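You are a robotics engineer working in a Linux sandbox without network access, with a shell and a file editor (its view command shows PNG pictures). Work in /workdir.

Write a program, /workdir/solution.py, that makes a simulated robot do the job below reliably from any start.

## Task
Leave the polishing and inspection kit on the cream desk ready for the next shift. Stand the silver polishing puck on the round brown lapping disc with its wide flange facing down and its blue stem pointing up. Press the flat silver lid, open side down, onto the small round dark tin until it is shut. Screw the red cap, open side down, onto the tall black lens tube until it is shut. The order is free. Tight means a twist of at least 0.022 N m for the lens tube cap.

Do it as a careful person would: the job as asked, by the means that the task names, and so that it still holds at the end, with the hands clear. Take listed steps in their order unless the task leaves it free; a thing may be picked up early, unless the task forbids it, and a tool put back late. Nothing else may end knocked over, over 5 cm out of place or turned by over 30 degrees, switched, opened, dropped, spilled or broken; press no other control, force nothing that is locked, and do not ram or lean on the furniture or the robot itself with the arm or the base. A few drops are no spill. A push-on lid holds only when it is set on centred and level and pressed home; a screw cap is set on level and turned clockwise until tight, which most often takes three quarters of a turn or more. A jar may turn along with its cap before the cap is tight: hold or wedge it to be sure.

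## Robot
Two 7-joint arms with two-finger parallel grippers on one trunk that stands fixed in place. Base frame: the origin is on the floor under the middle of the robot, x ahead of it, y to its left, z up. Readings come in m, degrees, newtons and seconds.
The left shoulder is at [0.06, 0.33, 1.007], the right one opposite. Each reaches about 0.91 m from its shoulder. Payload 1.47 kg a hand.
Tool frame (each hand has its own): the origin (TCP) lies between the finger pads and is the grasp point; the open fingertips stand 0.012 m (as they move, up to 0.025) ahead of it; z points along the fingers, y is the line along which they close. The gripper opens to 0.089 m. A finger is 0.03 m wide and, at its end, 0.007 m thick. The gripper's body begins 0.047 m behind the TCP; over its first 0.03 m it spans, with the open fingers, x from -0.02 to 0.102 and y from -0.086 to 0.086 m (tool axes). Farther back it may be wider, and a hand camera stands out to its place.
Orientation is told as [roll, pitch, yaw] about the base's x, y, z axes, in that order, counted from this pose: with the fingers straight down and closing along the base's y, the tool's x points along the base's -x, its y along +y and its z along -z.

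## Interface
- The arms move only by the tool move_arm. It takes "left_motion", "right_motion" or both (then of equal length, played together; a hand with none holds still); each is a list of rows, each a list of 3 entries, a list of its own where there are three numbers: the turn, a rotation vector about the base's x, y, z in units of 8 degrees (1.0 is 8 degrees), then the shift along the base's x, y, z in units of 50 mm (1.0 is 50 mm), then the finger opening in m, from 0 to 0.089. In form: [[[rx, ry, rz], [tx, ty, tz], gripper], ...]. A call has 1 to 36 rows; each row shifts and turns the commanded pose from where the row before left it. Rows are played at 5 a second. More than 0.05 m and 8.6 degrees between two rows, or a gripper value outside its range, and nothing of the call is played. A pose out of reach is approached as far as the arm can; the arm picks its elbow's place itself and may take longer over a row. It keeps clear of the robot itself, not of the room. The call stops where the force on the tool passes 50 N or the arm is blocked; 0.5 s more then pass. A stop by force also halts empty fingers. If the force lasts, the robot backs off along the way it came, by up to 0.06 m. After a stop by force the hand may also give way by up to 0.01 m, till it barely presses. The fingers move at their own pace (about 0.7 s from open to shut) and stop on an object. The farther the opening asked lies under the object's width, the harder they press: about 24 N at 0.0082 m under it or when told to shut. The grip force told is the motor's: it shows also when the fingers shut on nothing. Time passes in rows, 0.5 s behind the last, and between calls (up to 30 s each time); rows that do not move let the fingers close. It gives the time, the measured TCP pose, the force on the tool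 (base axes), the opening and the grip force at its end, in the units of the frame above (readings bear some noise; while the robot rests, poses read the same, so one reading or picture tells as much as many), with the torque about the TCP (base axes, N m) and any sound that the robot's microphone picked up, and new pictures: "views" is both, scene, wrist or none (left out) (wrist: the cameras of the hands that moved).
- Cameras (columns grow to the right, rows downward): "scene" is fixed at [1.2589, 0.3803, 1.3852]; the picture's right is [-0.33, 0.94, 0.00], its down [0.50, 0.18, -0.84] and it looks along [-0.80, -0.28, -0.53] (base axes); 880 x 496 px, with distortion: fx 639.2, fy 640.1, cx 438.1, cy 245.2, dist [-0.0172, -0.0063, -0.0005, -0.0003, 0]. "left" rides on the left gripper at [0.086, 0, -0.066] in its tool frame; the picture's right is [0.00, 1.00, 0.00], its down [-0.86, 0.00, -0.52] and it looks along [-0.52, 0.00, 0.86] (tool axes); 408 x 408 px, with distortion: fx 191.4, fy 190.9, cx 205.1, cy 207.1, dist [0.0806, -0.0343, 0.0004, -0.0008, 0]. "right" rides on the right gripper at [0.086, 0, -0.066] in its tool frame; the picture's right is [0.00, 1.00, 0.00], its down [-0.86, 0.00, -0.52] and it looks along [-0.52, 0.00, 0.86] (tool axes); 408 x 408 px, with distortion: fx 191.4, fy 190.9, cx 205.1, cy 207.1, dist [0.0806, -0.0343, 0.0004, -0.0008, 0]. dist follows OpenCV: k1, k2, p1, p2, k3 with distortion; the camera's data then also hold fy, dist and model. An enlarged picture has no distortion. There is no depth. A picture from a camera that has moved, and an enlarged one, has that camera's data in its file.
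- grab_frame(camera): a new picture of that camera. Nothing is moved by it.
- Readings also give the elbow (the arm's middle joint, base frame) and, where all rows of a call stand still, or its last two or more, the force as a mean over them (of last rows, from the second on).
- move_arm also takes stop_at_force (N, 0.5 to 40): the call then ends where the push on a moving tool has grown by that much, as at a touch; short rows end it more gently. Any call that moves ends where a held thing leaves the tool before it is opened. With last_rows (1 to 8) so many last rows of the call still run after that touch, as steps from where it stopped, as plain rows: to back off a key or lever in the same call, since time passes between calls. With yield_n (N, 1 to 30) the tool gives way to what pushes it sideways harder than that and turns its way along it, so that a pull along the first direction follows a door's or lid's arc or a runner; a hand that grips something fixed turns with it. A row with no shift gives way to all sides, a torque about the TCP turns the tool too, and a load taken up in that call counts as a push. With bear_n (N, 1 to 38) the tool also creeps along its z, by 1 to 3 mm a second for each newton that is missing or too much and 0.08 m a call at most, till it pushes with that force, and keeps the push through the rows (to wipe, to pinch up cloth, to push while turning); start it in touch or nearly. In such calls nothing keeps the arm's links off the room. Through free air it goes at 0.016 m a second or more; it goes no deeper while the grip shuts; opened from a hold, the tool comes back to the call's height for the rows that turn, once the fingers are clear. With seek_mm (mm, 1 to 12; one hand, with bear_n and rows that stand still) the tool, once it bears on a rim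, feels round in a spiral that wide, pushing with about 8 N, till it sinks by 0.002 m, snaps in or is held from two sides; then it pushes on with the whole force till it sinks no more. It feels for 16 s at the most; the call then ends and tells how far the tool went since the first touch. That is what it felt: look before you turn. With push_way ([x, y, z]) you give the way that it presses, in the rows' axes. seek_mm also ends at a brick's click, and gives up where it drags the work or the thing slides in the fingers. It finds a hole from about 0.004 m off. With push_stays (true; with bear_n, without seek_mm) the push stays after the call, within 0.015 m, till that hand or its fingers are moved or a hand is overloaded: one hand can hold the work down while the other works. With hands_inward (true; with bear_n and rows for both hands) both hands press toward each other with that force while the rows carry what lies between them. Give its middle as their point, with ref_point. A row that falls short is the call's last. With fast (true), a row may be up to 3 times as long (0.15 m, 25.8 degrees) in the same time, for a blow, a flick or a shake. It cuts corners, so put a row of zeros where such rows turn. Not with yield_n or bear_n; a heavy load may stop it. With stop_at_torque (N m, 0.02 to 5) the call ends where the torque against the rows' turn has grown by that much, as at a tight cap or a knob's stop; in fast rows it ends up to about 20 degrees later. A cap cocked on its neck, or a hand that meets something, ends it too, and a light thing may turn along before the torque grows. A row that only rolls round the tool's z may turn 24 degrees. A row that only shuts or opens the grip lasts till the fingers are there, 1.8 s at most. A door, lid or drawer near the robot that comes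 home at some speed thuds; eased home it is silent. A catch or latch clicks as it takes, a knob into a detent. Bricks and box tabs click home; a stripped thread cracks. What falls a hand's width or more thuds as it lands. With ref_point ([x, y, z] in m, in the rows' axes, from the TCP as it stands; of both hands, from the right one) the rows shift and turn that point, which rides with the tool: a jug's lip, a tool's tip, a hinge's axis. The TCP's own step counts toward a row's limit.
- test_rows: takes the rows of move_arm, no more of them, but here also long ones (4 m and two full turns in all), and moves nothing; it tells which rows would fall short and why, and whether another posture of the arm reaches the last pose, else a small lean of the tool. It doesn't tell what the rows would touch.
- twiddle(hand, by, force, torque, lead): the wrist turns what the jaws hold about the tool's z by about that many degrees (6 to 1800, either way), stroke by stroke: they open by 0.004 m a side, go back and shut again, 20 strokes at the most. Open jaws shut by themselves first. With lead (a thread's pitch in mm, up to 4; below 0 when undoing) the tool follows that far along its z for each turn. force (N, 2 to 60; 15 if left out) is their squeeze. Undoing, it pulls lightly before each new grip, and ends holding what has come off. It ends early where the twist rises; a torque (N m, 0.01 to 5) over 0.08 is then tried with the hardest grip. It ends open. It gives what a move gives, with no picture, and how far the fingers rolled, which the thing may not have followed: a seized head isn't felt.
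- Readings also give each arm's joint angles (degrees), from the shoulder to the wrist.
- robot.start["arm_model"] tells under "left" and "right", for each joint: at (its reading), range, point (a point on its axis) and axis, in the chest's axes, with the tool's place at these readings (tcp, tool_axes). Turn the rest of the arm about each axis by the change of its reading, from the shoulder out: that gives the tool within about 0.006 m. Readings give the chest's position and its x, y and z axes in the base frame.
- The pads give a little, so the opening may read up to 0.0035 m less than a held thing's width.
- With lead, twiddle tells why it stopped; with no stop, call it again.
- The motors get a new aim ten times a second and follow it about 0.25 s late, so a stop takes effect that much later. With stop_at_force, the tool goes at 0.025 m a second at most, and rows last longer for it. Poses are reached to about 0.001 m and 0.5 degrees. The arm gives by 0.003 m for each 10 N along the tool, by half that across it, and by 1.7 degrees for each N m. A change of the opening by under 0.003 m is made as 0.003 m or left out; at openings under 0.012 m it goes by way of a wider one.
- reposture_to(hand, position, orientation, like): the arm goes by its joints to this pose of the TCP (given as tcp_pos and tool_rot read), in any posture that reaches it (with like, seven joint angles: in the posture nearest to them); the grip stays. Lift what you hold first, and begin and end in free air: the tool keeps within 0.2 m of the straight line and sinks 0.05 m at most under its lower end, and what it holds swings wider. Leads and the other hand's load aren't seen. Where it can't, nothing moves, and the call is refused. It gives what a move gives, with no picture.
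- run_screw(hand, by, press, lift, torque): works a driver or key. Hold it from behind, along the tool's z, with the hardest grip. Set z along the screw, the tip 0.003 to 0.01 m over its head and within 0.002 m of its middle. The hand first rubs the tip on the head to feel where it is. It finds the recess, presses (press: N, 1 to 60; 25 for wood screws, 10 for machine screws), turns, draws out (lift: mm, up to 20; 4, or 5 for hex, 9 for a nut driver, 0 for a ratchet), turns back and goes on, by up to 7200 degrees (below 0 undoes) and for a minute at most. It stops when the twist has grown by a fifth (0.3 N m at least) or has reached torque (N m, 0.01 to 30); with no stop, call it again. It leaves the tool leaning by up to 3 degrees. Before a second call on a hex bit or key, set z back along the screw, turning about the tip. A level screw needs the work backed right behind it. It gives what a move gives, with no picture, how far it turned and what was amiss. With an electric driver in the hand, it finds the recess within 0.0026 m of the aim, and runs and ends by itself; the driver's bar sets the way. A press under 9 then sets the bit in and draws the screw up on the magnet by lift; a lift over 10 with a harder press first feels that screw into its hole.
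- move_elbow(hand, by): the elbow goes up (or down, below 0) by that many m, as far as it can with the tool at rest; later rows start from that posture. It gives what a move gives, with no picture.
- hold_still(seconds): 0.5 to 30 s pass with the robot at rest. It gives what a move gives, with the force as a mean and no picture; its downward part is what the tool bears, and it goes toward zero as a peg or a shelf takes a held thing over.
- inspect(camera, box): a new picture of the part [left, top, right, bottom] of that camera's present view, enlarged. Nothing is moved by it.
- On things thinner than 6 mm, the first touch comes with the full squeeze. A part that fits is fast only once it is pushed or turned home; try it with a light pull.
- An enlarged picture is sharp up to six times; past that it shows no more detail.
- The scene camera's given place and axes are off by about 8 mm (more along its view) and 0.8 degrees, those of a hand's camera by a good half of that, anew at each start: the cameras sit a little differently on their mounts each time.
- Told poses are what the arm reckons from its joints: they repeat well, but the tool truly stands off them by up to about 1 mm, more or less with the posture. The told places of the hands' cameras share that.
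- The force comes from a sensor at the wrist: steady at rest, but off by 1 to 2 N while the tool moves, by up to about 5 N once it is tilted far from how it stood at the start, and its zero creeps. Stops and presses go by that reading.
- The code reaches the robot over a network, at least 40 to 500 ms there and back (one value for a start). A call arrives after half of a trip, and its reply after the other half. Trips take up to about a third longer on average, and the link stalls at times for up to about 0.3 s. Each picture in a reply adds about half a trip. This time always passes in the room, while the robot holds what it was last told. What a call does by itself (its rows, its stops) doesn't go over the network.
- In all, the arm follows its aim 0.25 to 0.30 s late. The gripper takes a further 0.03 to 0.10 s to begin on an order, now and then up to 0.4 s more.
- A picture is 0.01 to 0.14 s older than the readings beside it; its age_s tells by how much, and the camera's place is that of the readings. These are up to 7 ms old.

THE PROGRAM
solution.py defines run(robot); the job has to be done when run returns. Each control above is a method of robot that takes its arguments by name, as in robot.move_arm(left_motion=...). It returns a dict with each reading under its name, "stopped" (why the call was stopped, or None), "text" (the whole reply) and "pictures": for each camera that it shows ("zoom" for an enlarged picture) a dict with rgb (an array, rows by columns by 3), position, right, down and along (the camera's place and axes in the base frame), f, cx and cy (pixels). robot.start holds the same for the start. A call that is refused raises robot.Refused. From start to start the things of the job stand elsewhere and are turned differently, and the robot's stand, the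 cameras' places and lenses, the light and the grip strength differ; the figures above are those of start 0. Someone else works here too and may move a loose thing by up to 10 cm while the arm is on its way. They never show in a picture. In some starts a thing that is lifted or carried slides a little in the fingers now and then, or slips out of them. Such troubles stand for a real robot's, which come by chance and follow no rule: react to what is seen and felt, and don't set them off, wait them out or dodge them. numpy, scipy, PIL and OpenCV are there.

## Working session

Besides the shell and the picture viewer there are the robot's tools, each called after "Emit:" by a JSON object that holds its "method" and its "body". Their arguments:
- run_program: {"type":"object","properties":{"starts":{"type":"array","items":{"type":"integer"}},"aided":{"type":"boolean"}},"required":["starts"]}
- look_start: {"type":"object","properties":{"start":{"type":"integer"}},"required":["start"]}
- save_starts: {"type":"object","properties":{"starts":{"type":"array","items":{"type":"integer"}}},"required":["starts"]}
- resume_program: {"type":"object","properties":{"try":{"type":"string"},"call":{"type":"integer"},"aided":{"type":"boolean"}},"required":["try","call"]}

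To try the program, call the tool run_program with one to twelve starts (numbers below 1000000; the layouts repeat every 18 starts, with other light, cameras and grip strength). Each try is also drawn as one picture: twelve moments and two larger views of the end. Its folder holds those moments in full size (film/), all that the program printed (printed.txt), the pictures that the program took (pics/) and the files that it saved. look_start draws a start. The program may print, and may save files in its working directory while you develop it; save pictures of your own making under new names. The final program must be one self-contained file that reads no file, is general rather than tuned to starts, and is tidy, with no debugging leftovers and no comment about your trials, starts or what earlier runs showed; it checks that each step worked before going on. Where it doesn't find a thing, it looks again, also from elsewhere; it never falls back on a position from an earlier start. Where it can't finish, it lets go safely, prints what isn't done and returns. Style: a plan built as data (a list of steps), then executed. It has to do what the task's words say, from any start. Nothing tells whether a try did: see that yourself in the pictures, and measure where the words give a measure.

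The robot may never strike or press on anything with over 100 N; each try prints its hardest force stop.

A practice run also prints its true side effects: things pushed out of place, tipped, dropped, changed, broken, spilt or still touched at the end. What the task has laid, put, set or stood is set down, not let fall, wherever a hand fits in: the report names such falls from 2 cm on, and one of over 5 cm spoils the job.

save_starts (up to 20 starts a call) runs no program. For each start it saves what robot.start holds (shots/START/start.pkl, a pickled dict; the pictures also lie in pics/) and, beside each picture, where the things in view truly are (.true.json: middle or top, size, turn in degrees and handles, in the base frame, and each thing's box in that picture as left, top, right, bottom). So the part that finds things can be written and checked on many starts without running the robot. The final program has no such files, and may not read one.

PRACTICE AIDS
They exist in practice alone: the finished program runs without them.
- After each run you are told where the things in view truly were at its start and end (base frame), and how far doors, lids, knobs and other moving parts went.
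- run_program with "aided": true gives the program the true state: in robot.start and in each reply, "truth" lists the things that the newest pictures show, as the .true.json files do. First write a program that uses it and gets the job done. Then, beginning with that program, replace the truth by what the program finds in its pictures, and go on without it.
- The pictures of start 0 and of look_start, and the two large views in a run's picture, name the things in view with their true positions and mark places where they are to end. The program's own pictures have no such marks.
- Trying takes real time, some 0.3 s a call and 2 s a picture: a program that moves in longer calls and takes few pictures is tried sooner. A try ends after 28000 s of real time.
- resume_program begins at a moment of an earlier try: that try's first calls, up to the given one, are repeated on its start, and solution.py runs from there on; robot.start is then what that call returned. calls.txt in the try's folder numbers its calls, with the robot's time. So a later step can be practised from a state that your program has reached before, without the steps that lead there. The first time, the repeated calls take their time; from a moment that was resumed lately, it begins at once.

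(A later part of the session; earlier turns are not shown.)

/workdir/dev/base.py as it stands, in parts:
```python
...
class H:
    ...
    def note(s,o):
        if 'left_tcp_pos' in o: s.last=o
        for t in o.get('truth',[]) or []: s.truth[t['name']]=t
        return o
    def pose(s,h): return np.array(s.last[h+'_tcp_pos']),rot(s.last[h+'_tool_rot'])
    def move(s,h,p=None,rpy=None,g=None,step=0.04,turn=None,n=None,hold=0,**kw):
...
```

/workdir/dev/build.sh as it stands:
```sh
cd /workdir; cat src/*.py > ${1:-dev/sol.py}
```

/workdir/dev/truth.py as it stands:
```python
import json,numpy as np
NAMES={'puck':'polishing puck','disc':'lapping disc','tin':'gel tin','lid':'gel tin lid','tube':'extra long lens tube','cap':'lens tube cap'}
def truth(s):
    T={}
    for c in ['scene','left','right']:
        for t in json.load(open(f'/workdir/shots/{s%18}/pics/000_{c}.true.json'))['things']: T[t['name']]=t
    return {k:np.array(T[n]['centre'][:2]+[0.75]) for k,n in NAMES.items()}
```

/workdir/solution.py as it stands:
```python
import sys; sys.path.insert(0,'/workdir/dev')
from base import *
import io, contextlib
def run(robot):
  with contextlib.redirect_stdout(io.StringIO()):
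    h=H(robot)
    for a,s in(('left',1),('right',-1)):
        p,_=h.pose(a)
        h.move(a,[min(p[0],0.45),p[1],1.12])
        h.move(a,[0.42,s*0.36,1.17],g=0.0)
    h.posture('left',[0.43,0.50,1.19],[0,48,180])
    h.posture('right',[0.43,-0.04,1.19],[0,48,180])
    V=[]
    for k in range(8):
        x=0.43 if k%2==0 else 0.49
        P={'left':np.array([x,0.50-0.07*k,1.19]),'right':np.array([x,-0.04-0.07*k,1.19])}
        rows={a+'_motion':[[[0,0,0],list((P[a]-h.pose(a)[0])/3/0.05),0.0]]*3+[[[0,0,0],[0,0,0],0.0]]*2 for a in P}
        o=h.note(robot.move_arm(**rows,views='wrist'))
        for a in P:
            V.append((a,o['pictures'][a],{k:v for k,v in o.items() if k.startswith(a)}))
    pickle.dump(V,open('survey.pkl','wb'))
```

```bash
cd /workdir; sh dev/build.sh; ls runs/012_start7 runs/012_start7/pics | head -40; cat dev/mont.py; python dev/tsurvey.py n runs/012_*/survey.pkl; cat shots/0/pics/000_scene.true.json | head -60
```

```text
runs/012_start7:
calls.txt
film
film.png
pics
printed.txt
solution.py
survey.pkl

runs/012_start7/pics:
000_left.json
000_left.png
000_right.json
000_right.png
000_scene.json
000_scene.png
009_left.json
009_left.png
009_right.json
009_right.png
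010_left.json
010_left.png
010_right.json
010_right.png
011_left.json
011_left.png
011_right.json
011_right.png
012_left.json
012_left.png
012_right.json
012_right.png
014_left.json
014_left.png
014_right.json
014_right.png
015_left.json
015_left.png
015_right.json
015_right.png
import sys
from PIL import Image, ImageDraw
# usage: mont.py out cols size files...
out,cols,sz=sys.argv[1],int(sys.argv[2]),int(sys.argv[3]); fs=sys.argv[4:]
ims=[Image.open(f).convert('RGB') for f in fs]
ims=[i.resize((sz,int(i.height*sz/i.width)),Image.LANCZOS) for i in ims]
hh=max(i.height for i in ims)
im=Image.new('RGB',(sz*cols,hh*((len(ims)+cols-1)//cols)))
for k,i in enumerate(ims):
    ImageDraw.Draw(i).text((3,3),fs[k].split('/')[-1][:-4],fill=(0,255,255))
    im.paste(i,((k%cols)*sz,(k//cols)*hh))
im.save(out)
10 l desk 0.750 | puck 0.18 e14 2nd 0.13 | disc 0.99 e11 2nd 0.16 | tin 0.64 e14 2nd 0.68@0.58,-0.46 | lid 0.35 e13 2nd 0.80@0.75,0.20 | tube 0.97 e10 2nd 0.56@0.49,-0.41 | cap 0.95 e14 2nd 0.27@0.82,-0.59 0s 3s
10 r desk 0.750 | puck 0.03 e11 2nd 0.02 | disc 0.99 e10 2nd 0.36@0.40,0.45 | tin 0.43 e11 2nd 0.55@0.91,-0.62 | lid 0.46 e10 2nd 0.91@0.76,0.20 | tube 0.91 e7 2nd 0.63@0.48,0.40 | cap 0.78 e10 2nd 0.53@0.84,-0.62 0s 3s
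14 l desk 0.750 | puck 0.05 e5 2nd 0.17 | disc 0.99 e5 2nd 0.19 | tin 0.40 e4 2nd 0.70@0.87,-0.59 | lid 0.55 e7 2nd 0.71@0.59,0.30 | tube 0.95 e7 2nd 0.60@0.49,-0.40 | cap 0.90 e5 2nd 0.27@0.67,-0.53 0s 3s
14 r desk 0.750 | puck 0.05 e12 2nd 0.07 | disc 0.99 e13 2nd 0.38@0.43,0.44 | tin 0.24 e12 2nd 0.59@0.89,-0.61 | lid 0.63 e13 2nd 0.72@0.58,0.31 | tube 0.94 e10 2nd 0.64@0.46,0.39 | cap 0.72 e11 2nd 0.64@0.74,-0.48 0s 3s
 3 l desk 0.750 | puck 0.16 e4 2nd 0.30@0.97,0.48 | disc 0.99 e3 2nd 0.11 | tin 0.53 e1 2nd 0.67@0.98,0.48 | lid 0.52 e2 2nd 0.42@0.86,0.11 | tube 0.00 e21 2nd 0.56@0.49,-0.40 | cap 0.96 e1 2nd 0.00 0s 3s
 3 r desk 0.750 | puck 0.04 e17 2nd 0.03 | disc 0.99 e11 2nd 0.32@0.40,0.44 | tin 0.17 e13 2nd 0.59@0.89,-0.66 | lid 0.68 e6 2nd 0.71@0.84,0.11 | tube 0.94 e6 2nd 0.68@0.48,0.40 | cap 0.81 e3 2nd 0.37@0.68,-0.68 0s 3s
 6 l desk 0.750 | puck 0.19 e3 2nd 0.10 | disc 0.99 e2 2nd 0.23@0.43,0.56 | tin 0.41 e1 2nd 0.56@0.87,-0.59 | lid 0.61 e4 2nd 0.49@0.82,0.14 | tube 0.95 e3 2nd 0.59@0.49,-0.41 | cap 0.96 e2 2nd 0.51@0.65,-0.54 0s 4s
 6 r desk 0.750 | puck 0.04 e13 2nd 0.04 | disc 0.99 e8 2nd 0.36@0.42,0.44 | tin 0.30 e4 2nd 0.55@0.90,-0.61 | lid 0.75 e6 2nd 0.87@0.82,0.16 | tube 0.96 e4 2nd 0.60@0.47,0.39 | cap 0.78 e3 2nd 0.33@0.68,-0.61 0s 4s
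 7 l desk 0.750 | puck 0.14 e10 2nd 0.15 | disc 0.97 e5 2nd 0.26@0.40,0.64 | tin 0.45 e6 2nd 0.50@0.48,-0.48 | lid 0.42 e4 2nd 0.71@0.71,-0.56 | tube 0.94 e6 2nd 0.55@0.49,-0.41 | cap 0.92 e6 2nd 0.28@0.66,-0.55 0s 3s
 7 r desk 0.750 | puck 0.05 e6 2nd 0.06 | disc 0.99 e8 2nd 0.34@0.43,0.44 | tin 0.41 e5 2nd 0.57@0.90,-0.61 | lid 0.68 e7 2nd 0.79@0.55,0.08 | tube 0.95 e6 2nd 0.61@0.47,0.39 | cap 0.80 e2 2nd 0.62@0.75,-0.52 0s 3s
 9 l desk 0.750 | puck 0.14 e2 2nd 0.20@0.86,-0.33 | disc 0.97 e2 2nd 0.20@0.69,-0.52 | tin 0.42 e1 2nd 0.55@0.87,-0.59 | lid 0.60 e3 2nd 0.82@0.62,0.18 | tube 0.96 e3 2nd 0.58@0.49,-0.41 | cap 0.93 e1 2nd 0.26@0.74,-0.57 0s 3s
 9 r desk 0.750 | puck 0.06 e2 2nd 0.08 | disc 0.95 e3 2nd 0.33@0.45,0.43 | tin 0.35 e0 2nd 0.60@0.90,-0.61 | lid 0.64 e5 2nd 0.85@0.62,0.19 | tube 0.96 e4 2nd 0.66@0.47,0.39 | cap 0.74 e5 2nd 0.60@0.75,-0.56 0s 4s
{"time_s": 0.0, "things": [{"name": "polishing puck", "centre": [0.727, 0.172, 0.771], "size": [0.042, 0.042, 0.043], "yaw": 160.0, "tilt": 0, "foot_top_z": [0.75, 0.793], "box": [403, 420, 437, 461]}, {"name": "lapping disc", "centre": [0.556, 0.165, 0.752], "size": [0.12, 0.12, 0.004], "yaw": 98.0, "tilt": 0, "foot_top_z": [0.75, 0.754], "box": [415, 333, 498, 391]}, {"name": "gel tin", "centre": [0.657, 0.057, 0.758], "size": [0.041, 0.041, 0.016], "yaw": -41.0, "tilt": 0, "foot_top_z": [0.75, 0.766], "box": [346, 371, 376, 400]}, {"name": "extra long lens tube", "centre": [0.599, -0.352, 0.8], "size": [0.029, 0.029, 0.1], "yaw": -142.0, "tilt": 0, "foot_top_z": [0.75, 0.85], "box": [129, 251, 163, 312]}, {"name": "lens tube cap", "centre": [0.515, -0.35, 0.756], "size": [0.035, 0.035, 0.012], "yaw": -90.0, "tilt": 0, "foot_top_z": [0.75, 0.762], "box": [176, 270, 198, 286]}, {"name": "gel tin lid", "centre":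 [0.525, -0.17, 0.752], "size": [0.041, 0.041, 0.005], "yaw": -90.0, "tilt": 0, "foot_top_z": [0.75, 0.755], "box": [259, 295, 285, 312]}, {"name": "lens case", "centre": [0.6, -0.441, 0.761], "size": [0.055, 0.055, 0.021], "yaw": -90.0, "tilt": 0, "foot_top_z": [0.75, 0.771], "box": [85, 276, 134, 307]}, {"name": "mounted lens", "centre": [0.6, 0.503, 0.756], "size": [0.029, 0.029, 0.013], "yaw": -90.0, "tilt": 0, "foot_top_z": [0.75, 0.763], "box": [683, 426, 710, 452]}, {"name": "stereo microscope power button", "centre": [0.633, 0.433, 0.778], "handles": [[0.63, 0.433, 0.778]], "moves": "slides", "axis": [1.0, 0.0, 0.0], "now": -0.0, "shut_open": [0.0, 0.002]}, {"name": "parts box", "centre": [0.617, -0.562, 0.8], "size": [0.09, 0.08, 0.1], "yaw": -96.0, "tilt": 0, "foot_top_z": [0.75, 0.85], "box": [-8, 223, 86, 307]}, {"name": "spare lamp supply current dial", "centre": [0.444, 0.863, 0.848], "handles": [[0.443, 0.864, 0.848]], "moves": "turns", "axis": [0.95, -0.31, 0.0], "pivot": [0.453, 0.86, 0.848], "now": 0.0, "shut_open": [0.0, 180.0]}, {"name": "parts box", "centre": [0.705, -0.15, 0.775], "size": [0.2, 0.14, 0.05], "yaw": -90.0, "tilt": 0, "foot_top_z": [0.75, 0.8], "box": [118, 308, 301, 428]}, {"name": "microscope head", "centre": [0.762, 0.363, 1.02], "moves": "slides", "axis": [0.0, 0.0, 1.0], "now": 0.0238, "shut_open": [0.0, 0.024], "box": [539, 163, 681, 424]}, {"name": "microscope zoom knob", "centre": [0.786, 0.41, 1.01], "handles": [[0.786, 0.412, 1.01]], "moves": "turns", "axis": [0.0, -1.0, 0.0], "pivot": [0.786, 0.401, 1.01], "now": 0.0, "shut_open": [0.0, 120.0], "box": [632, 345, 658, 383]}, {"name": "spare amplifier", "centre": [0.62, 0.89, 1.03], "size": [0.23, 0.3, 0.16], "yaw": -108.0, "tilt": 0, "foot_top_z": [0.95, 1.11]}]}
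```

View /workdir/start0/pics/000_scene.png

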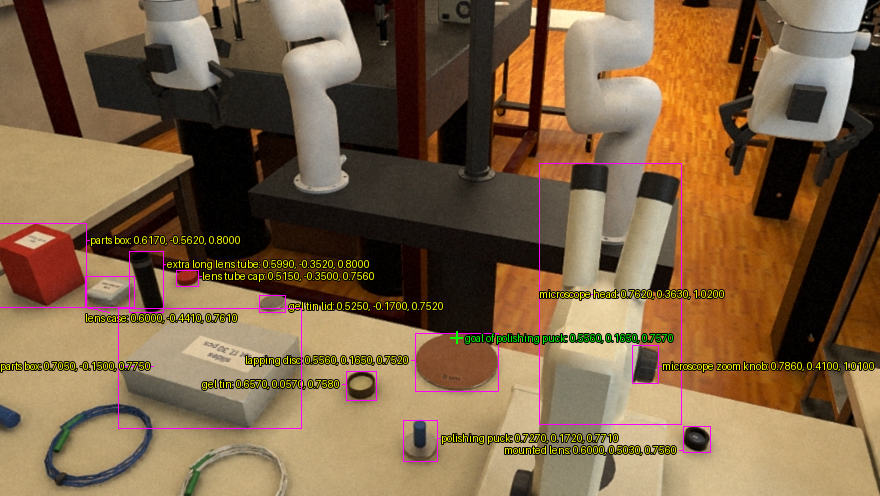

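```bash
cd /workdir; python dev/mont.py /tmp/m.png 4 408 runs/012_start7/pics/{009,011,014,016}_left.png runs/012_start7/pics/{009,011,014,016}_right.png; ls runs/012_start7/pics | grep png | tr '\n' ' '; cat runs/012_start7/calls.txt | cut -c1-150
```

```text
000_left.png 000_right.png 000_scene.png 009_left.png 009_right.png 010_left.png 010_right.png 011_left.png 011_right.png 012_left.png 012_right.png 014_left.png 014_right.png 015_left.png 015_right.png 016_left.png 016_right.png 017_left.png 017_right.png 1 1.2 s move_arm
2 3.0 s move_arm
3 4.4 s move_arm
4 5.7 s move_arm
5 9.0 s reposture_to
6 14.3 s reposture_to
7 15.9 s move_arm
8 17.6 s move_arm
9 19.2 s move_arm
10 20.9 s move_arm
11 22.6 s move_arm
12 24.2 s move_arm
13 25.9 s move_arm
14 27.5 s move_arm
```

View /tmp/m.png

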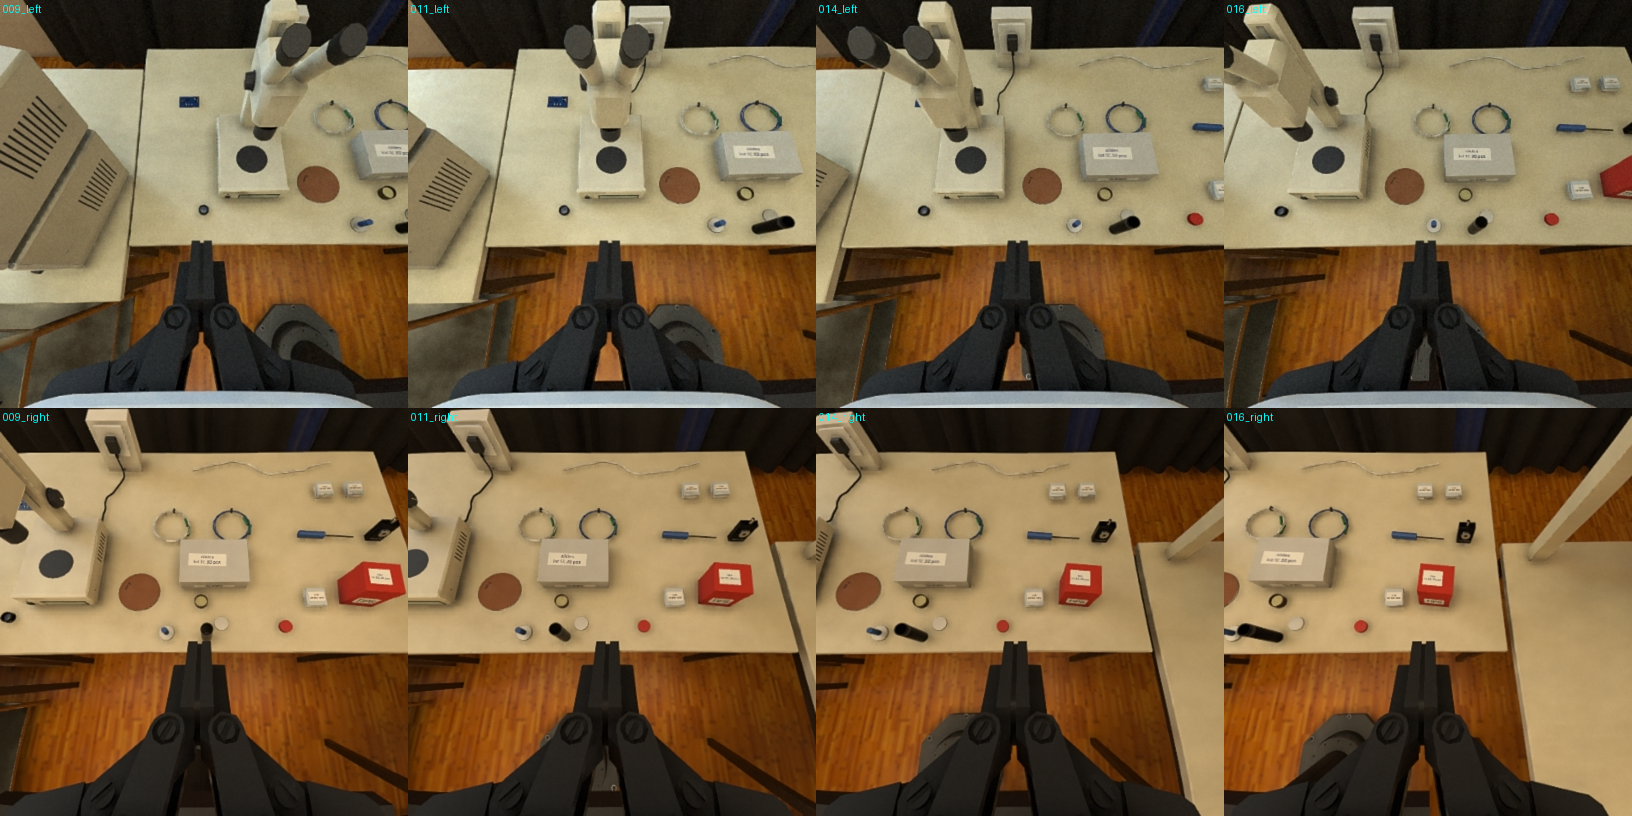

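```bash
cd /workdir; cat > /tmp/t.py <<'E'
import sys,pickle,json; sys.path.insert(0,'dev')
from truth import *
for s in range(18):
    T=truth(s); 
    print(s,' '.join(f"{n}({p[0]:.2f},{p[1]:.2f}) {np.hypot(p[0]-.06,p[1]-.33):.2f}/{np.hypot(p[0]-.06,p[1]+.33):.2f}" for n,p in T.items()))
V=pickle.load(open('runs/012_start7/survey.pkl','rb'))
for a,p,o in V[:2]+V[6:8]+V[-2:]: print(a,o[a+'_tcp_pos'],o[a+'_joint angles'])
E
python /tmp/t.py; python - <<'E'
import pickle,glob
for s in range(18):
    d=pickle.load(open(f'/workdir/shots/{s}/start.pkl','rb')); print(d['left_tcp_pos'],d['right_tcp_pos'],d['left_tool_rot'],d['right_tool_rot']) if s%3==0 else 0
print([k for k in d])
E
```

```text
0 puck(0.73,0.17) 0.69/0.83 disc(0.56,0.17) 0.52/0.70 tin(0.66,0.06) 0.66/0.71 lid(0.53,-0.17) 0.68/0.49 tube(0.60,-0.35) 0.87/0.54 cap(0.52,-0.35) 0.82/0.46
1 puck(0.78,0.14) 0.75/0.87 disc(0.60,0.13) 0.57/0.71 tin(0.63,-0.11) 0.72/0.61 lid(0.64,-0.17) 0.76/0.60 tube(0.53,-0.15) 0.67/0.50 cap(0.63,-0.35) 0.89/0.57
2 puck(0.85,-0.04) 0.87/0.84 disc(0.70,0.09) 0.68/0.77 tin(0.65,-0.10) 0.73/0.64 lid(0.70,-0.22) 0.84/0.65 tube(0.60,-0.38) 0.89/0.54 cap(0.69,-0.40) 0.96/0.63
3 puck(0.84,0.12) 0.81/0.91 disc(0.65,0.10) 0.63/0.74 tin(0.64,-0.02) 0.68/0.66 lid(0.53,-0.22) 0.72/0.48 tube(0.68,-0.52) 1.06/0.65 cap(0.52,-0.40) 0.86/0.47
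4 puck(0.72,0.12) 0.69/0.80 disc(0.59,0.08) 0.58/0.67 tin(0.64,-0.05) 0.69/0.64 lid(0.58,-0.06) 0.65/0.59 tube(0.69,-0.20) 0.83/0.65 cap(0.57,-0.23) 0.76/0.52
5 puck(0.70,0.18) 0.66/0.82 disc(0.57,0.19) 0.53/0.73 tin(0.56,0.07) 0.57/0.64 lid(0.58,-0.07) 0.66/0.58 tube(0.57,-0.19) 0.73/0.53 cap(0.57,-0.25) 0.77/0.52
6 puck(0.82,0.14) 0.78/0.89 disc(0.58,0.12) 0.56/0.69 tin(0.56,-0.12) 0.67/0.54 lid(0.53,-0.17) 0.68/0.49 tube(0.64,-0.36) 0.90/0.58 cap(0.52,-0.35) 0.82/0.46
7 puck(0.55,0.07) 0.56/0.63 disc(0.68,0.15) 0.64/0.79 tin(0.65,-0.03) 0.69/0.66 lid(0.58,-0.09) 0.67/0.57 tube(0.54,-0.05) 0.61/0.56 cap(0.57,-0.27) 0.79/0.51
8 puck(0.78,0.19) 0.73/0.89 disc(0.66,0.14) 0.63/0.76 tin(0.68,-0.19) 0.81/0.63 lid(0.58,-0.07) 0.66/0.58 tube(0.56,-0.36) 0.86/0.50 cap(0.57,-0.25) 0.77/0.52
9 puck(0.62,0.18) 0.58/0.75 disc(0.55,0.27) 0.49/0.77 tin(0.58,0.12) 0.56/0.69 lid(0.58,-0.13) 0.70/0.56 tube(0.63,-0.15) 0.74/0.60 cap(0.57,-0.31) 0.82/0.51
10 puck(0.75,0.19) 0.70/0.86 disc(0.59,0.06) 0.60/0.66 tin(0.71,-0.18) 0.83/0.67 lid(0.65,-0.17) 0.77/0.61 tube(0.56,-0.40) 0.89/0.51 cap(0.64,-0.35) 0.89/0.58
11 puck(0.65,0.17) 0.61/0.78 disc(0.79,0.18) 0.74/0.89 tin(0.60,0.00) 0.63/0.63 lid(0.64,-0.17) 0.76/0.60 tube(0.52,-0.16) 0.67/0.49 cap(0.63,-0.35) 0.88/0.57
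12 puck(0.69,0.18) 0.65/0.81 disc(0.57,0.10) 0.55/0.67 tin(0.66,-0.23) 0.82/0.60 lid(0.58,-0.09) 0.67/0.57 tube(0.56,-0.17) 0.70/0.52 cap(0.57,-0.27) 0.79/0.51
13 puck(0.77,0.04) 0.77/0.80 disc(0.59,0.09) 0.58/0.68 tin(0.59,-0.07) 0.67/0.59 lid(0.58,-0.21) 0.75/0.53 tube(0.64,-0.24) 0.81/0.59 cap(0.57,-0.39) 0.88/0.51
14 puck(0.59,0.30) 0.53/0.82 disc(0.68,0.17) 0.64/0.79 tin(0.55,0.06) 0.55/0.62 lid(0.58,-0.06) 0.65/0.59 tube(0.73,-0.33) 0.94/0.67 cap(0.57,-0.24) 0.76/0.52
15 puck(0.65,0.14) 0.62/0.75 disc(0.76,0.15) 0.72/0.85 tin(0.60,-0.03) 0.64/0.62 lid(0.54,-0.17) 0.69/0.51 tube(0.59,-0.21) 0.76/0.54 cap(0.53,-0.35) 0.83/0.47
16 puck(0.75,0.15) 0.72/0.84 disc(0.64,0.13) 0.61/0.74 tin(0.63,-0.01) 0.66/0.65 lid(0.58,-0.10) 0.67/0.57 tube(0.54,-0.16) 0.69/0.51 cap(0.57,-0.28) 0.80/0.51
17 puck(0.69,-0.08) 0.76/0.68 disc(0.68,0.13) 0.65/0.78 tin(0.59,-0.11) 0.69/0.57 lid(0.68,-0.17) 0.80/0.64 tube(0.67,-0.45) 0.99/0.62 cap(0.67,-0.35) 0.91/0.61
left [0.4302, 0.5004, 1.1899] [-37.2, -41.6, 0.6, 134.7, 35.5, 51.1, -50.6]
right [0.4304, -0.0402, 1.1902] [48.3, -24.4, 3.3, 121.0, -42.1, 57.3, 66.6]
left [0.4897, 0.2894, 1.1898] [-35.6, -48.7, 29.6, 135.3, 38.4, 43.7, -22.6]
right [0.4905, -0.2505, 1.1898] [45.8, -42.5, -21.7, 133.4, -45.0, 47.5, 42.8]
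left [0.4895, 0.01, 1.1897] [-47.9, -56.6, 61.4, 111.3, 40.6, 52.5, 10.1]
right [0.4897, -0.5301, 1.1903] [47.1, -60.9, -49.6, 124.7, -49.6, 53.3, 9.0]
[0.4007, 0.5407, 1.0552] [0.4616, -0.3114, 1.043] [0.0, 0.0, 0.0] [0.0, 0.0, 0.0]
[0.5272, 0.5497, 0.9889] [0.295, -0.258, 1.0079] [0.0, 0.0, 0.0] [0.0, 0.0, 0.0]
[0.4093, 0.5261, 1.0851] [0.3948, -0.2413, 1.0913] [0.0, 0.0, 0.0] [0.0, -0.1, -0.1]
[0.417, 0.2007, 1.0787] [0.4351, -0.157, 0.9995] [0.0, 0.0, 0.0] [0.0, 0.0, 0.0]
[0.4876, 0.619, 0.9877] [0.3779, -0.2676, 1.0908] [0.0, 0.0, -0.1] [0.0, 0.0, -0.2]
[0.3923, 0.5537, 1.0707] [0.565, -0.2879, 0.9891] [0.0, 0.0, 0.0] [0.0, -0.1, -0.1]
['stopped', 'text', 'clock', 'left_tcp_pos', 'left_tool_rot', 'left_ft_force', 'left_wrist_torque', 'left_finger_gap', 'left_grip_force', 'left_joint angles', 'left_elbow', 'right_tcp_pos', 'right_tool_rot', 'right_ft_force', 'right_wrist_torque', 'right_finger_gap', 'right_grip_force', 'right_joint angles', 'right_elbow', 'chest position', 'chest axes', 'pictures', 'arm_model']
```

```bash
cd /workdir; cat > dev/collect.py <<'E'
import sys; sys.path.insert(0,'/workdir/dev')
from base import *
from truth import NAMES
import io, contextlib
def run(robot):
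  with contextlib.redirect_stdout(io.StringIO()):
    h=H(robot); D=[]
    def zoom(a,p,r):
        o=h.last; pic=o['pictures'][a]
        d=np.array(p)-pic['position']; z=d@pic['along']; u,v=pic['cx']+pic['f']*(d@pic['right'])/z, pic['cy']+pic['f']*(d@pic['down'])/z
        half=int(max(34,pic['f']*r/np.linalg.norm(d)*1.3)); u,v=(int(np.clip(w,half,408-half)) for w in (u,v))
        return robot.inspect(camera=a,box=[u-half,v-half,u+half,v+half])['pictures']['zoom']
    for a,s in(('left',1),('right',-1)):
        p,_=h.pose(a)
        h.move(a,[min(p[0],0.45),p[1],1.12])
        h.move(a,[0.42,s*0.36,1.17],g=0.06)
    for a,s in(('left',1),('right',-1)):
        o=h.note(robot.reposture_to(hand=a,position=[0.40,s*0.49,1.08],orientation=[0,0,180+s*25],like=[-25,-20,0,115,0,85,0]))
        D.append(('joints',o[a+'_joint angles']))
    T={k:np.array(h.truth[n]['centre']) for k,n in NAMES.items()}
    for a,s,names in(('left',1,['puck','disc']),('right',-1,['tin','lid','tube','cap'])):
        P=T[names[0]]; az=np.degrees(np.arctan2(P[1]-s*.33,P[0]-.06))
        rd=[0.06+0.38*np.cos(np.radians(az)),s*.33+0.38*np.sin(np.radians(az)),1.05]
        o=h.note(robot.reposture_to(hand=a,position=rd,orientation=[0,0,180+az],like=[-s*az,-20,0,115,0,85,0]))
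        D.append(('joints',o[a+'_joint angles']))
        h.move(a,[0.5,min(P[1],0.1),0.93])
        for n in names:
            P=T[n]
            for psi,tilt,back,z in ([(-90,0,0,0.90),(-40,25,0.06,0.93),(-30,0,0.08,0.90),(-45,0,0.0,0.83)] if a=='left' else [(70,0,0,0.90),(-70,0,0,0.90),(0,25,0.06,0.93),(0,0,0.08,0.90)]):
                if n=='tube': z+=0.02
                if a=='left' and z<0.9 and min(np.linalg.norm((P-T[k])[:2]) for k in('tube',))<0.17: continue
                u=np.array([np.cos(np.radians(psi)),np.sin(np.radians(psi))])
                h.move(a,[*h.pose(a)[0][:2],max(z,0.9)])
                h.move(a,[*(P[:2]-back*u),max(z,0.9)],[0,tilt,180+psi])
                o=h.move(a,[*(P[:2]-back*u),z],hold=1,views='wrist')
                size=np.array(h.truth[NAMES[n]]['size'])
                D.append((a,n,dict(h.truth[NAMES[n]]),{k:v for k,v in o.items() if k.startswith(a)},o['pictures'][a],zoom(a,h.truth[NAMES[n]]['centre'],size.max()/2+0.012)))
        h.move(a,[*h.pose(a)[0][:2],0.93]); h.move(a,[0.42,min(h.pose(a)[0][1],0.1),0.95]); h.move(a,[0.40,s*0.49,1.08],[0,0,180])
    pickle.dump(D,open('close.pkl','wb'))
  print([d for d in D if d[0]=='joints'])
E
cp dev/collect.py solution.py
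```

```text
(no output)
```

Emit:
{"method": "run_program", "body": {"starts": [4,5,12,16], "aided": true}}

```text
start 4: the program ran to its end; ended at 179 s after 112 calls; force stops 0; side effects: none; picture: runs/013_start4/film.png
truly, at the start (base frame, m): polishing puck middle [0.717, 0.125, 0.771], turned -87.0 degrees; lapping disc middle [0.589, 0.081, 0.752], turned -34.0 degrees; gel tin middle [0.64, -0.051, 0.758], turned -68.0 degrees; extra long lens tube middle [0.693, -0.203, 0.8], turned -117.0 degrees; lens tube cap middle [0.57, -0.235, 0.756], turned -90.0 degrees; lens case middle [0.655, -0.326, 0.761], turned -90.0 degrees; parts box middle [0.672, -0.447, 0.8], turned -96.0 degrees; spare lamp supply current dial middle [0.444, 0.863, 0.848], turned to 0.0 degrees (shut 0.0, open 180.0); spare amplifier middle [0.62, 0.89, 1.03], turned -108.0 degrees; mounted lens middle [0.6, 0.503, 0.756], turned -90.0 degrees; gel tin lid middle [0.58, -0.055, 0.752], turned -90.0 degrees; spare lamp supply middle [0.62, 0.89, 0.85], turned -108.0 degrees; stereo microscope power button middle [0.633, 0.433, 0.778], slid to -0.0 (shut 0.0, open 0.002); parts box middle [0.76, -0.035, 0.775], turned -90.0 degrees; microscope zoom knob middle [0.786, 0.41, 1.01], turned to 0.0 degrees (shut 0.0, open 120.0); hex driver middle [0.868, -0.426, 0.761], turned -95.0 degrees
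truly, at the end (base frame, m): polishing puck middle [0.808, 0.144, 0.771], turned -86.0 degrees; lapping disc middle [0.589, 0.081, 0.752], turned -34.0 degrees; gel tin middle [0.64, -0.051, 0.758], turned -68.0 degrees; extra long lens tube middle [0.693, -0.203, 0.8], turned -117.0 degrees; mounted lens middle [0.6, 0.503, 0.756], turned -90.0 degrees; microscope head middle [0.762, 0.363, 1.02], slid to 0.0238 (shut 0.0, open 0.024); parts box middle [0.672, -0.447, 0.8], turned -96.0 degrees; microscope zoom knob middle [0.786, 0.41, 1.01], turned to 0.0 degrees (shut 0.0, open 120.0); lens case middle [0.655, -0.326, 0.761], turned -90.0 degrees; lens tube cap middle [0.57, -0.235, 0.756], turned -90.0 degrees
truly, parts that move: spare lamp supply current dial turns from 0 (shut) to 180 (open) degrees: 0 at the start, 0 to 0 on the way, 0 at the end; stereo microscope power button slides from 0 (shut) to 2 (open) mm: -0 at the start, -0 to -0 on the way, -0 at the end; microscope zoom knob turns from 0 (shut) to 120 (open) degrees: 0 at the start, 0 to 0 on the way, 0 at the end; microscope head slides from 0 (shut) to 24 (open) mm: 23.8 at the start, 23.8 to 23.8 on the way, 23.8 at the end; microscope focus knob turns from 0 (shut) to 300 (open) degrees: 297.5 at the start, 297.5 to 297.5 on the way, 297.5 at the end
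[('joints', [-21.5, -19.8, -3.1, 118.2, -0.9, 81.8, 0.6]), ('joints', [-22.3, -19.8, -2.4, 118.2, -0.7, 81.7, 0.5]), ('joints', [24.0, -19.3, -5.8, 122.6, -2.0, 76.6, 2.0]), ('joints', [33.3, -19.5, -6.4, 122.8, -2.2, 76.5, 2.1])]

start 5: the program ran to its end; ended at 138 s after 112 calls; force stops 0; side effects: none; picture: runs/013_start5/film.png
truly, at the start (base frame, m): polishing puck middle [0.699, 0.179, 0.771], turned 76.0 degrees; lapping disc middle [0.569, 0.187, 0.752], turned 92.0 degrees; gel tin middle [0.562, 0.07, 0.758], turned -73.0 degrees; extra long lens tube middle [0.57, -0.186, 0.8], turned -76.0 degrees; microscope head middle [0.762, 0.363, 1.02], slid to 0.0238 (shut 0.0, open 0.024); stereo microscope power button middle [0.633, 0.433, 0.778], slid to -0.0 (shut 0.0, open 0.002); lens tube cap middle [0.57, -0.251, 0.756], turned -90.0 degrees; gel tin lid middle [0.58, -0.071, 0.752], turned -90.0 degrees; stereo microscope middle [0.766, 0.363, 0.916], turned -90.0 degrees; mounted lens middle [0.6, 0.503, 0.756], turned -90.0 degrees; microscope focus knob middle [0.866, 0.325, 0.9], turned to 297.5 degrees (shut 0.0, open 300.0); lens case middle [0.655, -0.342, 0.761], turned -90.0 degrees; parts box middle [0.76, -0.051, 0.775], turned -90.0 degrees
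truly, at the end (base frame, m): polishing puck middle [0.672, 0.09, 0.771], turned 74.0 degrees; lapping disc middle [0.569, 0.187, 0.752], turned 92.0 degrees; gel tin middle [0.562, 0.07, 0.758], turned -73.0 degrees; extra long lens tube middle [0.57, -0.186, 0.8], turned -76.0 degrees; mounted lens middle [0.6, 0.503, 0.756], turned -90.0 degrees; stereo microscope power button middle [0.633, 0.433, 0.778], slid to -0.0 (shut 0.0, open 0.002); microscope head middle [0.762, 0.363, 1.02], slid to 0.0238 (shut 0.0, open 0.024); parts box middle [0.672, -0.463, 0.8], turned -96.0 degrees; lens case middle [0.655, -0.342, 0.761], turned -90.0 degrees; lens tube cap middle [0.57, -0.251, 0.756], turned -90.0 degrees
truly, parts that move: microscope head slides from 0 (shut) to 24 (open) mm: 23.8 at the start, 23.8 to 23.8 on the way, 23.8 at the end; stereo microscope power button slides from 0 (shut) to 2 (open) mm: -0 at the start, -0 to -0 on the way, -0 at the end; microscope focus knob turns from 0 (shut) to 300 (open) degrees: 297.5 at the start, 297.5 to 297.5 on the way, 297.5 at the end
[('joints', [-22.0, -19.9, -2.6, 118.2, -0.9, 81.7, 0.6]), ('joints', [-22.1, -19.8, -2.6, 118.2, -0.8, 81.8, 0.8]), ('joints', [20.0, -19.5, -5.8, 122.9, -2.0, 76.5, 2.0]), ('joints', [32.3, -19.3, 5.2, 122.6, 1.8, 76.8, -1.5])]

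start 12: the program ran to its end; ended at 168 s after 112 calls; force stops 0; side effects: none; picture: runs/013_start12/film.png
truly, at the start (base frame, m): polishing puck middle [0.694, 0.179, 0.771], turned 157.0 degrees; lapping disc middle [0.566, 0.105, 0.752], turned 73.0 degrees; gel tin middle [0.656, -0.234, 0.758], turned -154.0 degrees; extra long lens tube middle [0.555, -0.168, 0.8], turned 78.0 degrees; mounted lens middle [0.6, 0.503, 0.756], turned -90.0 degrees; spare amplifier middle [0.62, 0.89, 1.03], turned -108.0 degrees; stereo microscope power button middle [0.633, 0.433, 0.778], slid to -0.0 (shut 0.0, open 0.002); spare lamp supply middle [0.62, 0.89, 0.85], turned -108.0 degrees; microscope zoom knob middle [0.786, 0.41, 1.01], turned to 0.0 degrees (shut 0.0, open 120.0); microscope head middle [0.762, 0.363, 1.02], slid to 0.0238 (shut 0.0, open 0.024); lens tube cap middle [0.57, -0.273, 0.756], turned -90.0 degrees; stereo microscope middle [0.766, 0.363, 0.916], turned -90.0 degrees; gel tin lid middle [0.58, -0.093, 0.752], turned -90.0 degrees; lens case middle [0.655, -0.364, 0.761], turned -90.0 degrees
truly, at the end (base frame, m): polishing puck middle [0.694, 0.179, 0.771], turned 157.0 degrees; lapping disc middle [0.566, 0.105, 0.752], turned 73.0 degrees; gel tin middle [0.656, -0.234, 0.758], turned -154.0 degrees; extra long lens tube middle [0.555, -0.168, 0.8], turned 78.0 degrees; mounted lens middle [0.6, 0.503, 0.756], turned -90.0 degrees; microscope head middle [0.762, 0.363, 1.02], slid to 0.0238 (shut 0.0, open 0.024); parts box middle [0.672, -0.484, 0.8], turned -96.0 degrees; microscope zoom knob middle [0.786, 0.41, 1.01], turned to 0.0 degrees (shut 0.0, open 120.0); lens tube cap middle [0.57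, -0.273, 0.756], turned -90.0 degrees; lens case middle [0.655, -0.364, 0.761], turned -90.0 degrees
truly, parts that move: stereo microscope power button slides from 0 (shut) to 2 (open) mm: -0 at the start, -0 to -0 on the way, -0 at the end; microscope zoom knob turns from 0 (shut) to 120 (open) degrees: 0 at the start, 0 to 0 on the way, 0 at the end; microscope head slides from 0 (shut) to 24 (open) mm: 23.8 at the start, 23.8 to 23.8 on the way, 23.8 at the end; microscope focus knob turns from 0 (shut) to 300 (open) degrees: 297.5 at the start, 297.5 to 297.5 on the way, 297.5 at the end
[('joints', [-21.4, -19.7, -3.1, 118.1, -1.2, 81.8, 0.9]), ('joints', [-22.4, -19.8, -2.1, 118.3, -0.9, 81.7, 0.8]), ('joints', [20.2, -19.4, -5.9, 122.8, -1.9, 76.6, 1.7]), ('joints', [2.4, -19.6, 5.6, 122.8, 1.9, 76.6, -2.1])]

start 16: the program ran to its end; ended at 162 s after 112 calls; force stops 0; side effects: none; picture: runs/013_start16/film.png
truly, at the start (base frame, m): polishing puck middle [0.753, 0.151, 0.771], turned -35.0 degrees; lapping disc middle [0.635, 0.129, 0.752], turned -5.0 degrees; gel tin middle [0.627, -0.006, 0.758], turned 171.0 degrees; extra long lens tube middle [0.544, -0.163, 0.8], turned -109.0 degrees; spare lamp supply current dial middle [0.444, 0.863, 0.848], turned to 0.0 degrees (shut 0.0, open 180.0); lens tube cap middle [0.57, -0.28, 0.756], turned -90.0 degrees; spare amplifier middle [0.62, 0.89, 1.03], turned -108.0 degrees; mounted lens middle [0.6, 0.503, 0.756], turned -90.0 degrees; gel tin lid middle [0.58, -0.1, 0.752], turned -90.0 degrees; spare lamp supply middle [0.62, 0.89, 0.85], turned -108.0 degrees; lens case middle [0.655, -0.371, 0.761], turned -90.0 degrees; stereo microscope power button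 middle [0.633, 0.433, 0.778], slid to -0.0 (shut 0.0, open 0.002); microscope zoom knob middle [0.786, 0.41, 1.01], turned to 0.0 degrees (shut 0.0, open 120.0); parts box middle [0.672, -0.492, 0.8], turned -96.0 degrees; microscope head middle [0.762, 0.363, 1.02], slid to 0.0238 (shut 0.0, open 0.024); parts box middle [0.76, -0.08, 0.775], turned -90.0 degrees
truly, at the end (base frame, m): polishing puck middle [0.753, 0.151, 0.771], turned -35.0 degrees; lapping disc middle [0.635, 0.129, 0.752], turned -5.0 degrees; gel tin middle [0.627, -0.006, 0.758], turned 171.0 degrees; extra long lens tube middle [0.544, -0.163, 0.8], turned -109.0 degrees; mounted lens middle [0.6, 0.503, 0.756], turned -90.0 degrees; microscope head middle [0.762, 0.363, 1.02], slid to 0.0238 (shut 0.0, open 0.024); parts box middle [0.672, -0.492, 0.8], turned -96.0 degrees; microscope zoom knob middle [0.786, 0.41, 1.01], turned to 0.0 degrees (shut 0.0, open 120.0); lens tube cap middle [0.57, -0.28, 0.756], turned -90.0 degrees; lens case middle [0.655, -0.371, 0.761], turned -90.0 degrees
truly, parts that move: spare lamp supply current dial turns from 0 (shut) to 180 (open) degrees: 0 at the start, 0 to 0 on the way, 0 at the end; stereo microscope power button slides from 0 (shut) to 2 (open) mm: -0 at the start, -0 to -0 on the way, -0 at the end; microscope zoom knob turns from 0 (shut) to 120 (open) degrees: 0 at the start, 0 to 0 on the way, 0 at the end; microscope head slides from 0 (shut) to 24 (open) mm: 23.8 at the start, 23.8 to 23.8 on the way, 23.8 at the end; microscope focus knob turns from 0 (shut) to 300 (open) degrees: 297.5 at the start, 297.5 to 297.5 on the way, 297.5 at the end
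[('joints', [-21.1, -19.9, -3.5, 118.3, -1.0, 81.7, 0.9]), ('joints', [-21.8, -19.7, -2.8, 118.0, -0.9, 81.9, 0.7]), ('joints', [22.1, -19.6, -6.4, 122.8, -2.4, 76.6, 2.3]), ('joints', [22.1, -19.3, 6.3, 122.6, 2.3, 76.7, -2.1])]
```

```bash
cd /workdir; cat > /tmp/t.py <<'E'
import pickle,sys,cv2,numpy as np
s=sys.argv[1]
D=[d for d in pickle.load(open(f'runs/013_start{s}/close.pkl','rb')) if d[0]!='joints']
ims=[cv2.resize(d[5]['rgb'],(270,270),interpolation=cv2.INTER_AREA) for d in D]
while len(ims)%6: ims.append(ims[0]*0)
ims=np.array(ims).reshape(6,-1,270,270,3)
cv2.imwrite('/tmp/m.png',np.hstack([np.vstack(c) for c in ims])[...,::-1])
print([(d[1],round(d[5]['f'])) for d in D])
E
python /tmp/t.py 16
```

```text
[('puck', 1032), ('puck', 1152), ('puck', 941), ('puck', 726), ('disc', 514), ('disc', 616), ('disc', 477), ('disc', 378), ('tin', 1120), ('tin', 1120), ('tin', 1152), ('tin', 1041), ('lid', 1118), ('lid', 1152), ('lid', 1152), ('lid', 1068), ('tube', 527), ('tube', 533), ('tube', 636), ('tube', 483), ('cap', 1150), ('cap', 1152), ('cap', 1152), ('cap', 1164)]
```

View /tmp/m.png

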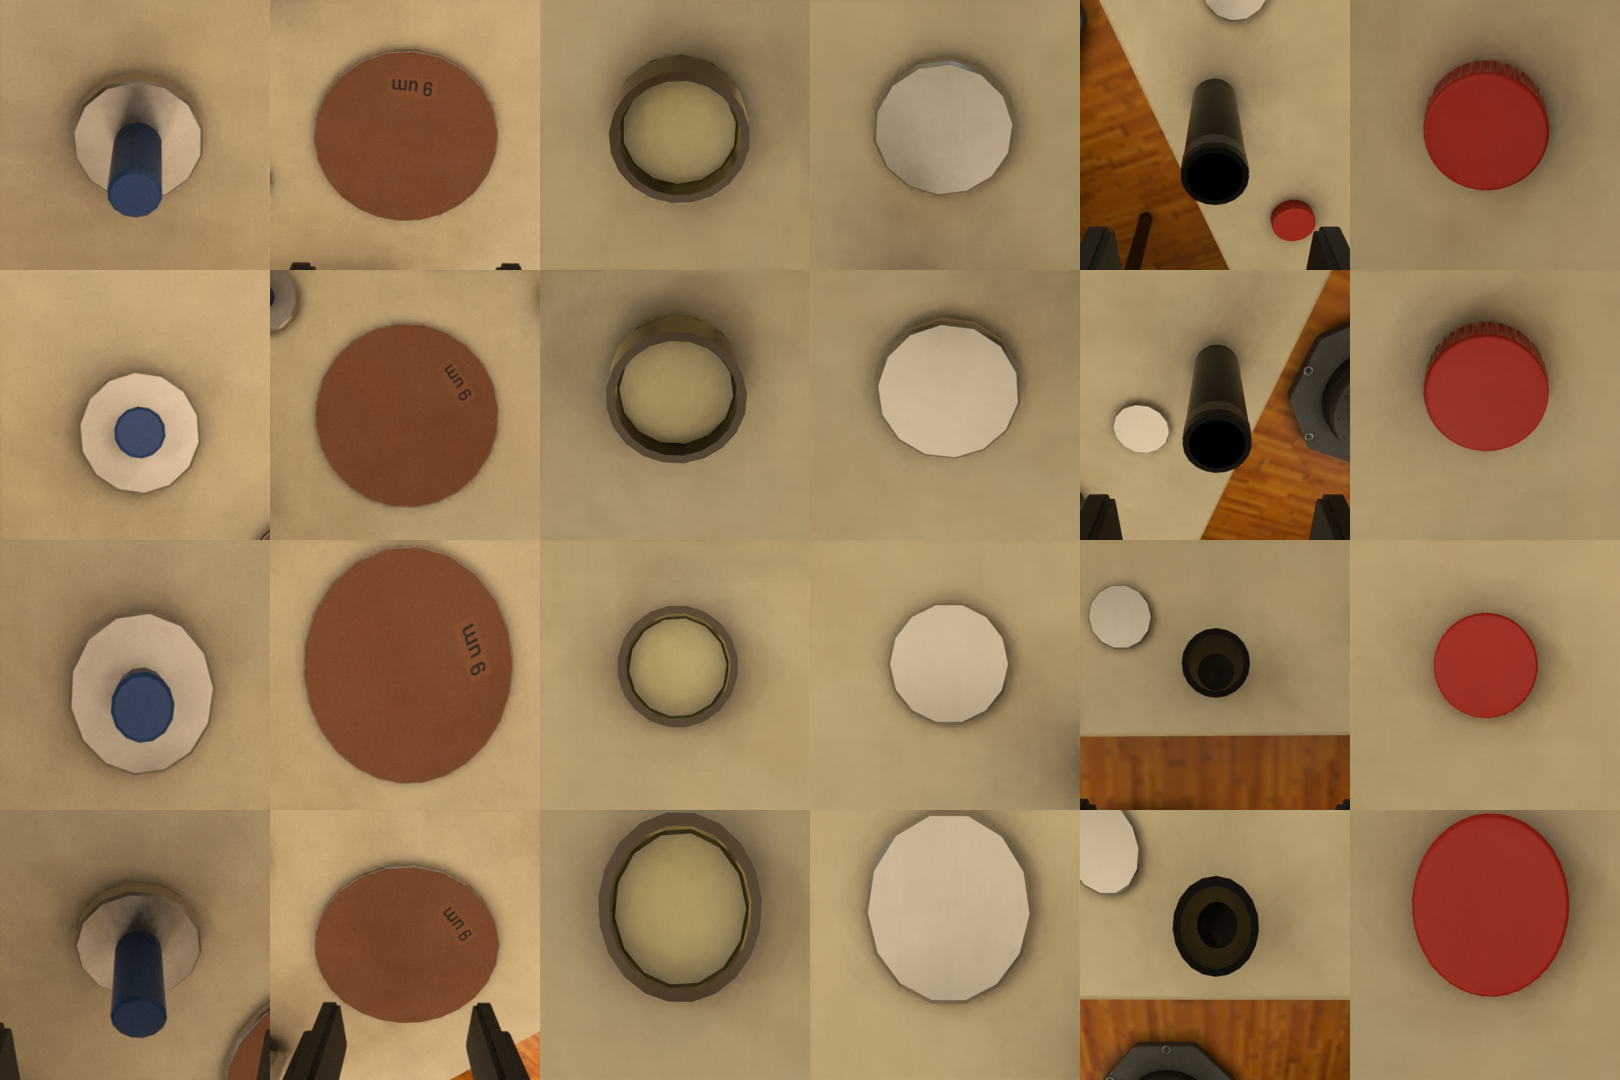

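```bash
cd /workdir; cat > /tmp/t.py <<'E'
import pickle,sys,cv2,numpy as np
ims=[]
for s,n,k in [(4,'lid',0),(5,'lid',1),(12,'lid',0),(12,'tin',0),(5,'tube',0),(4,'cap',1)]:
    D=[d for d in pickle.load(open(f'runs/013_start{s}/close.pkl','rb')) if d[1]==n]
    im=D[k][5]['rgb'][60:348,60:348]
    ims.append(cv2.resize((255*(im/255.)**0.7).astype(np.uint8),(520,520),interpolation=cv2.INTER_CUBIC))
cv2.imwrite('/tmp/m.png',np.vstack([np.hstack(ims[:3]),np.hstack(ims[3:])])[...,::-1])
E
python /tmp/t.py 16
```

```text
(no output)
```

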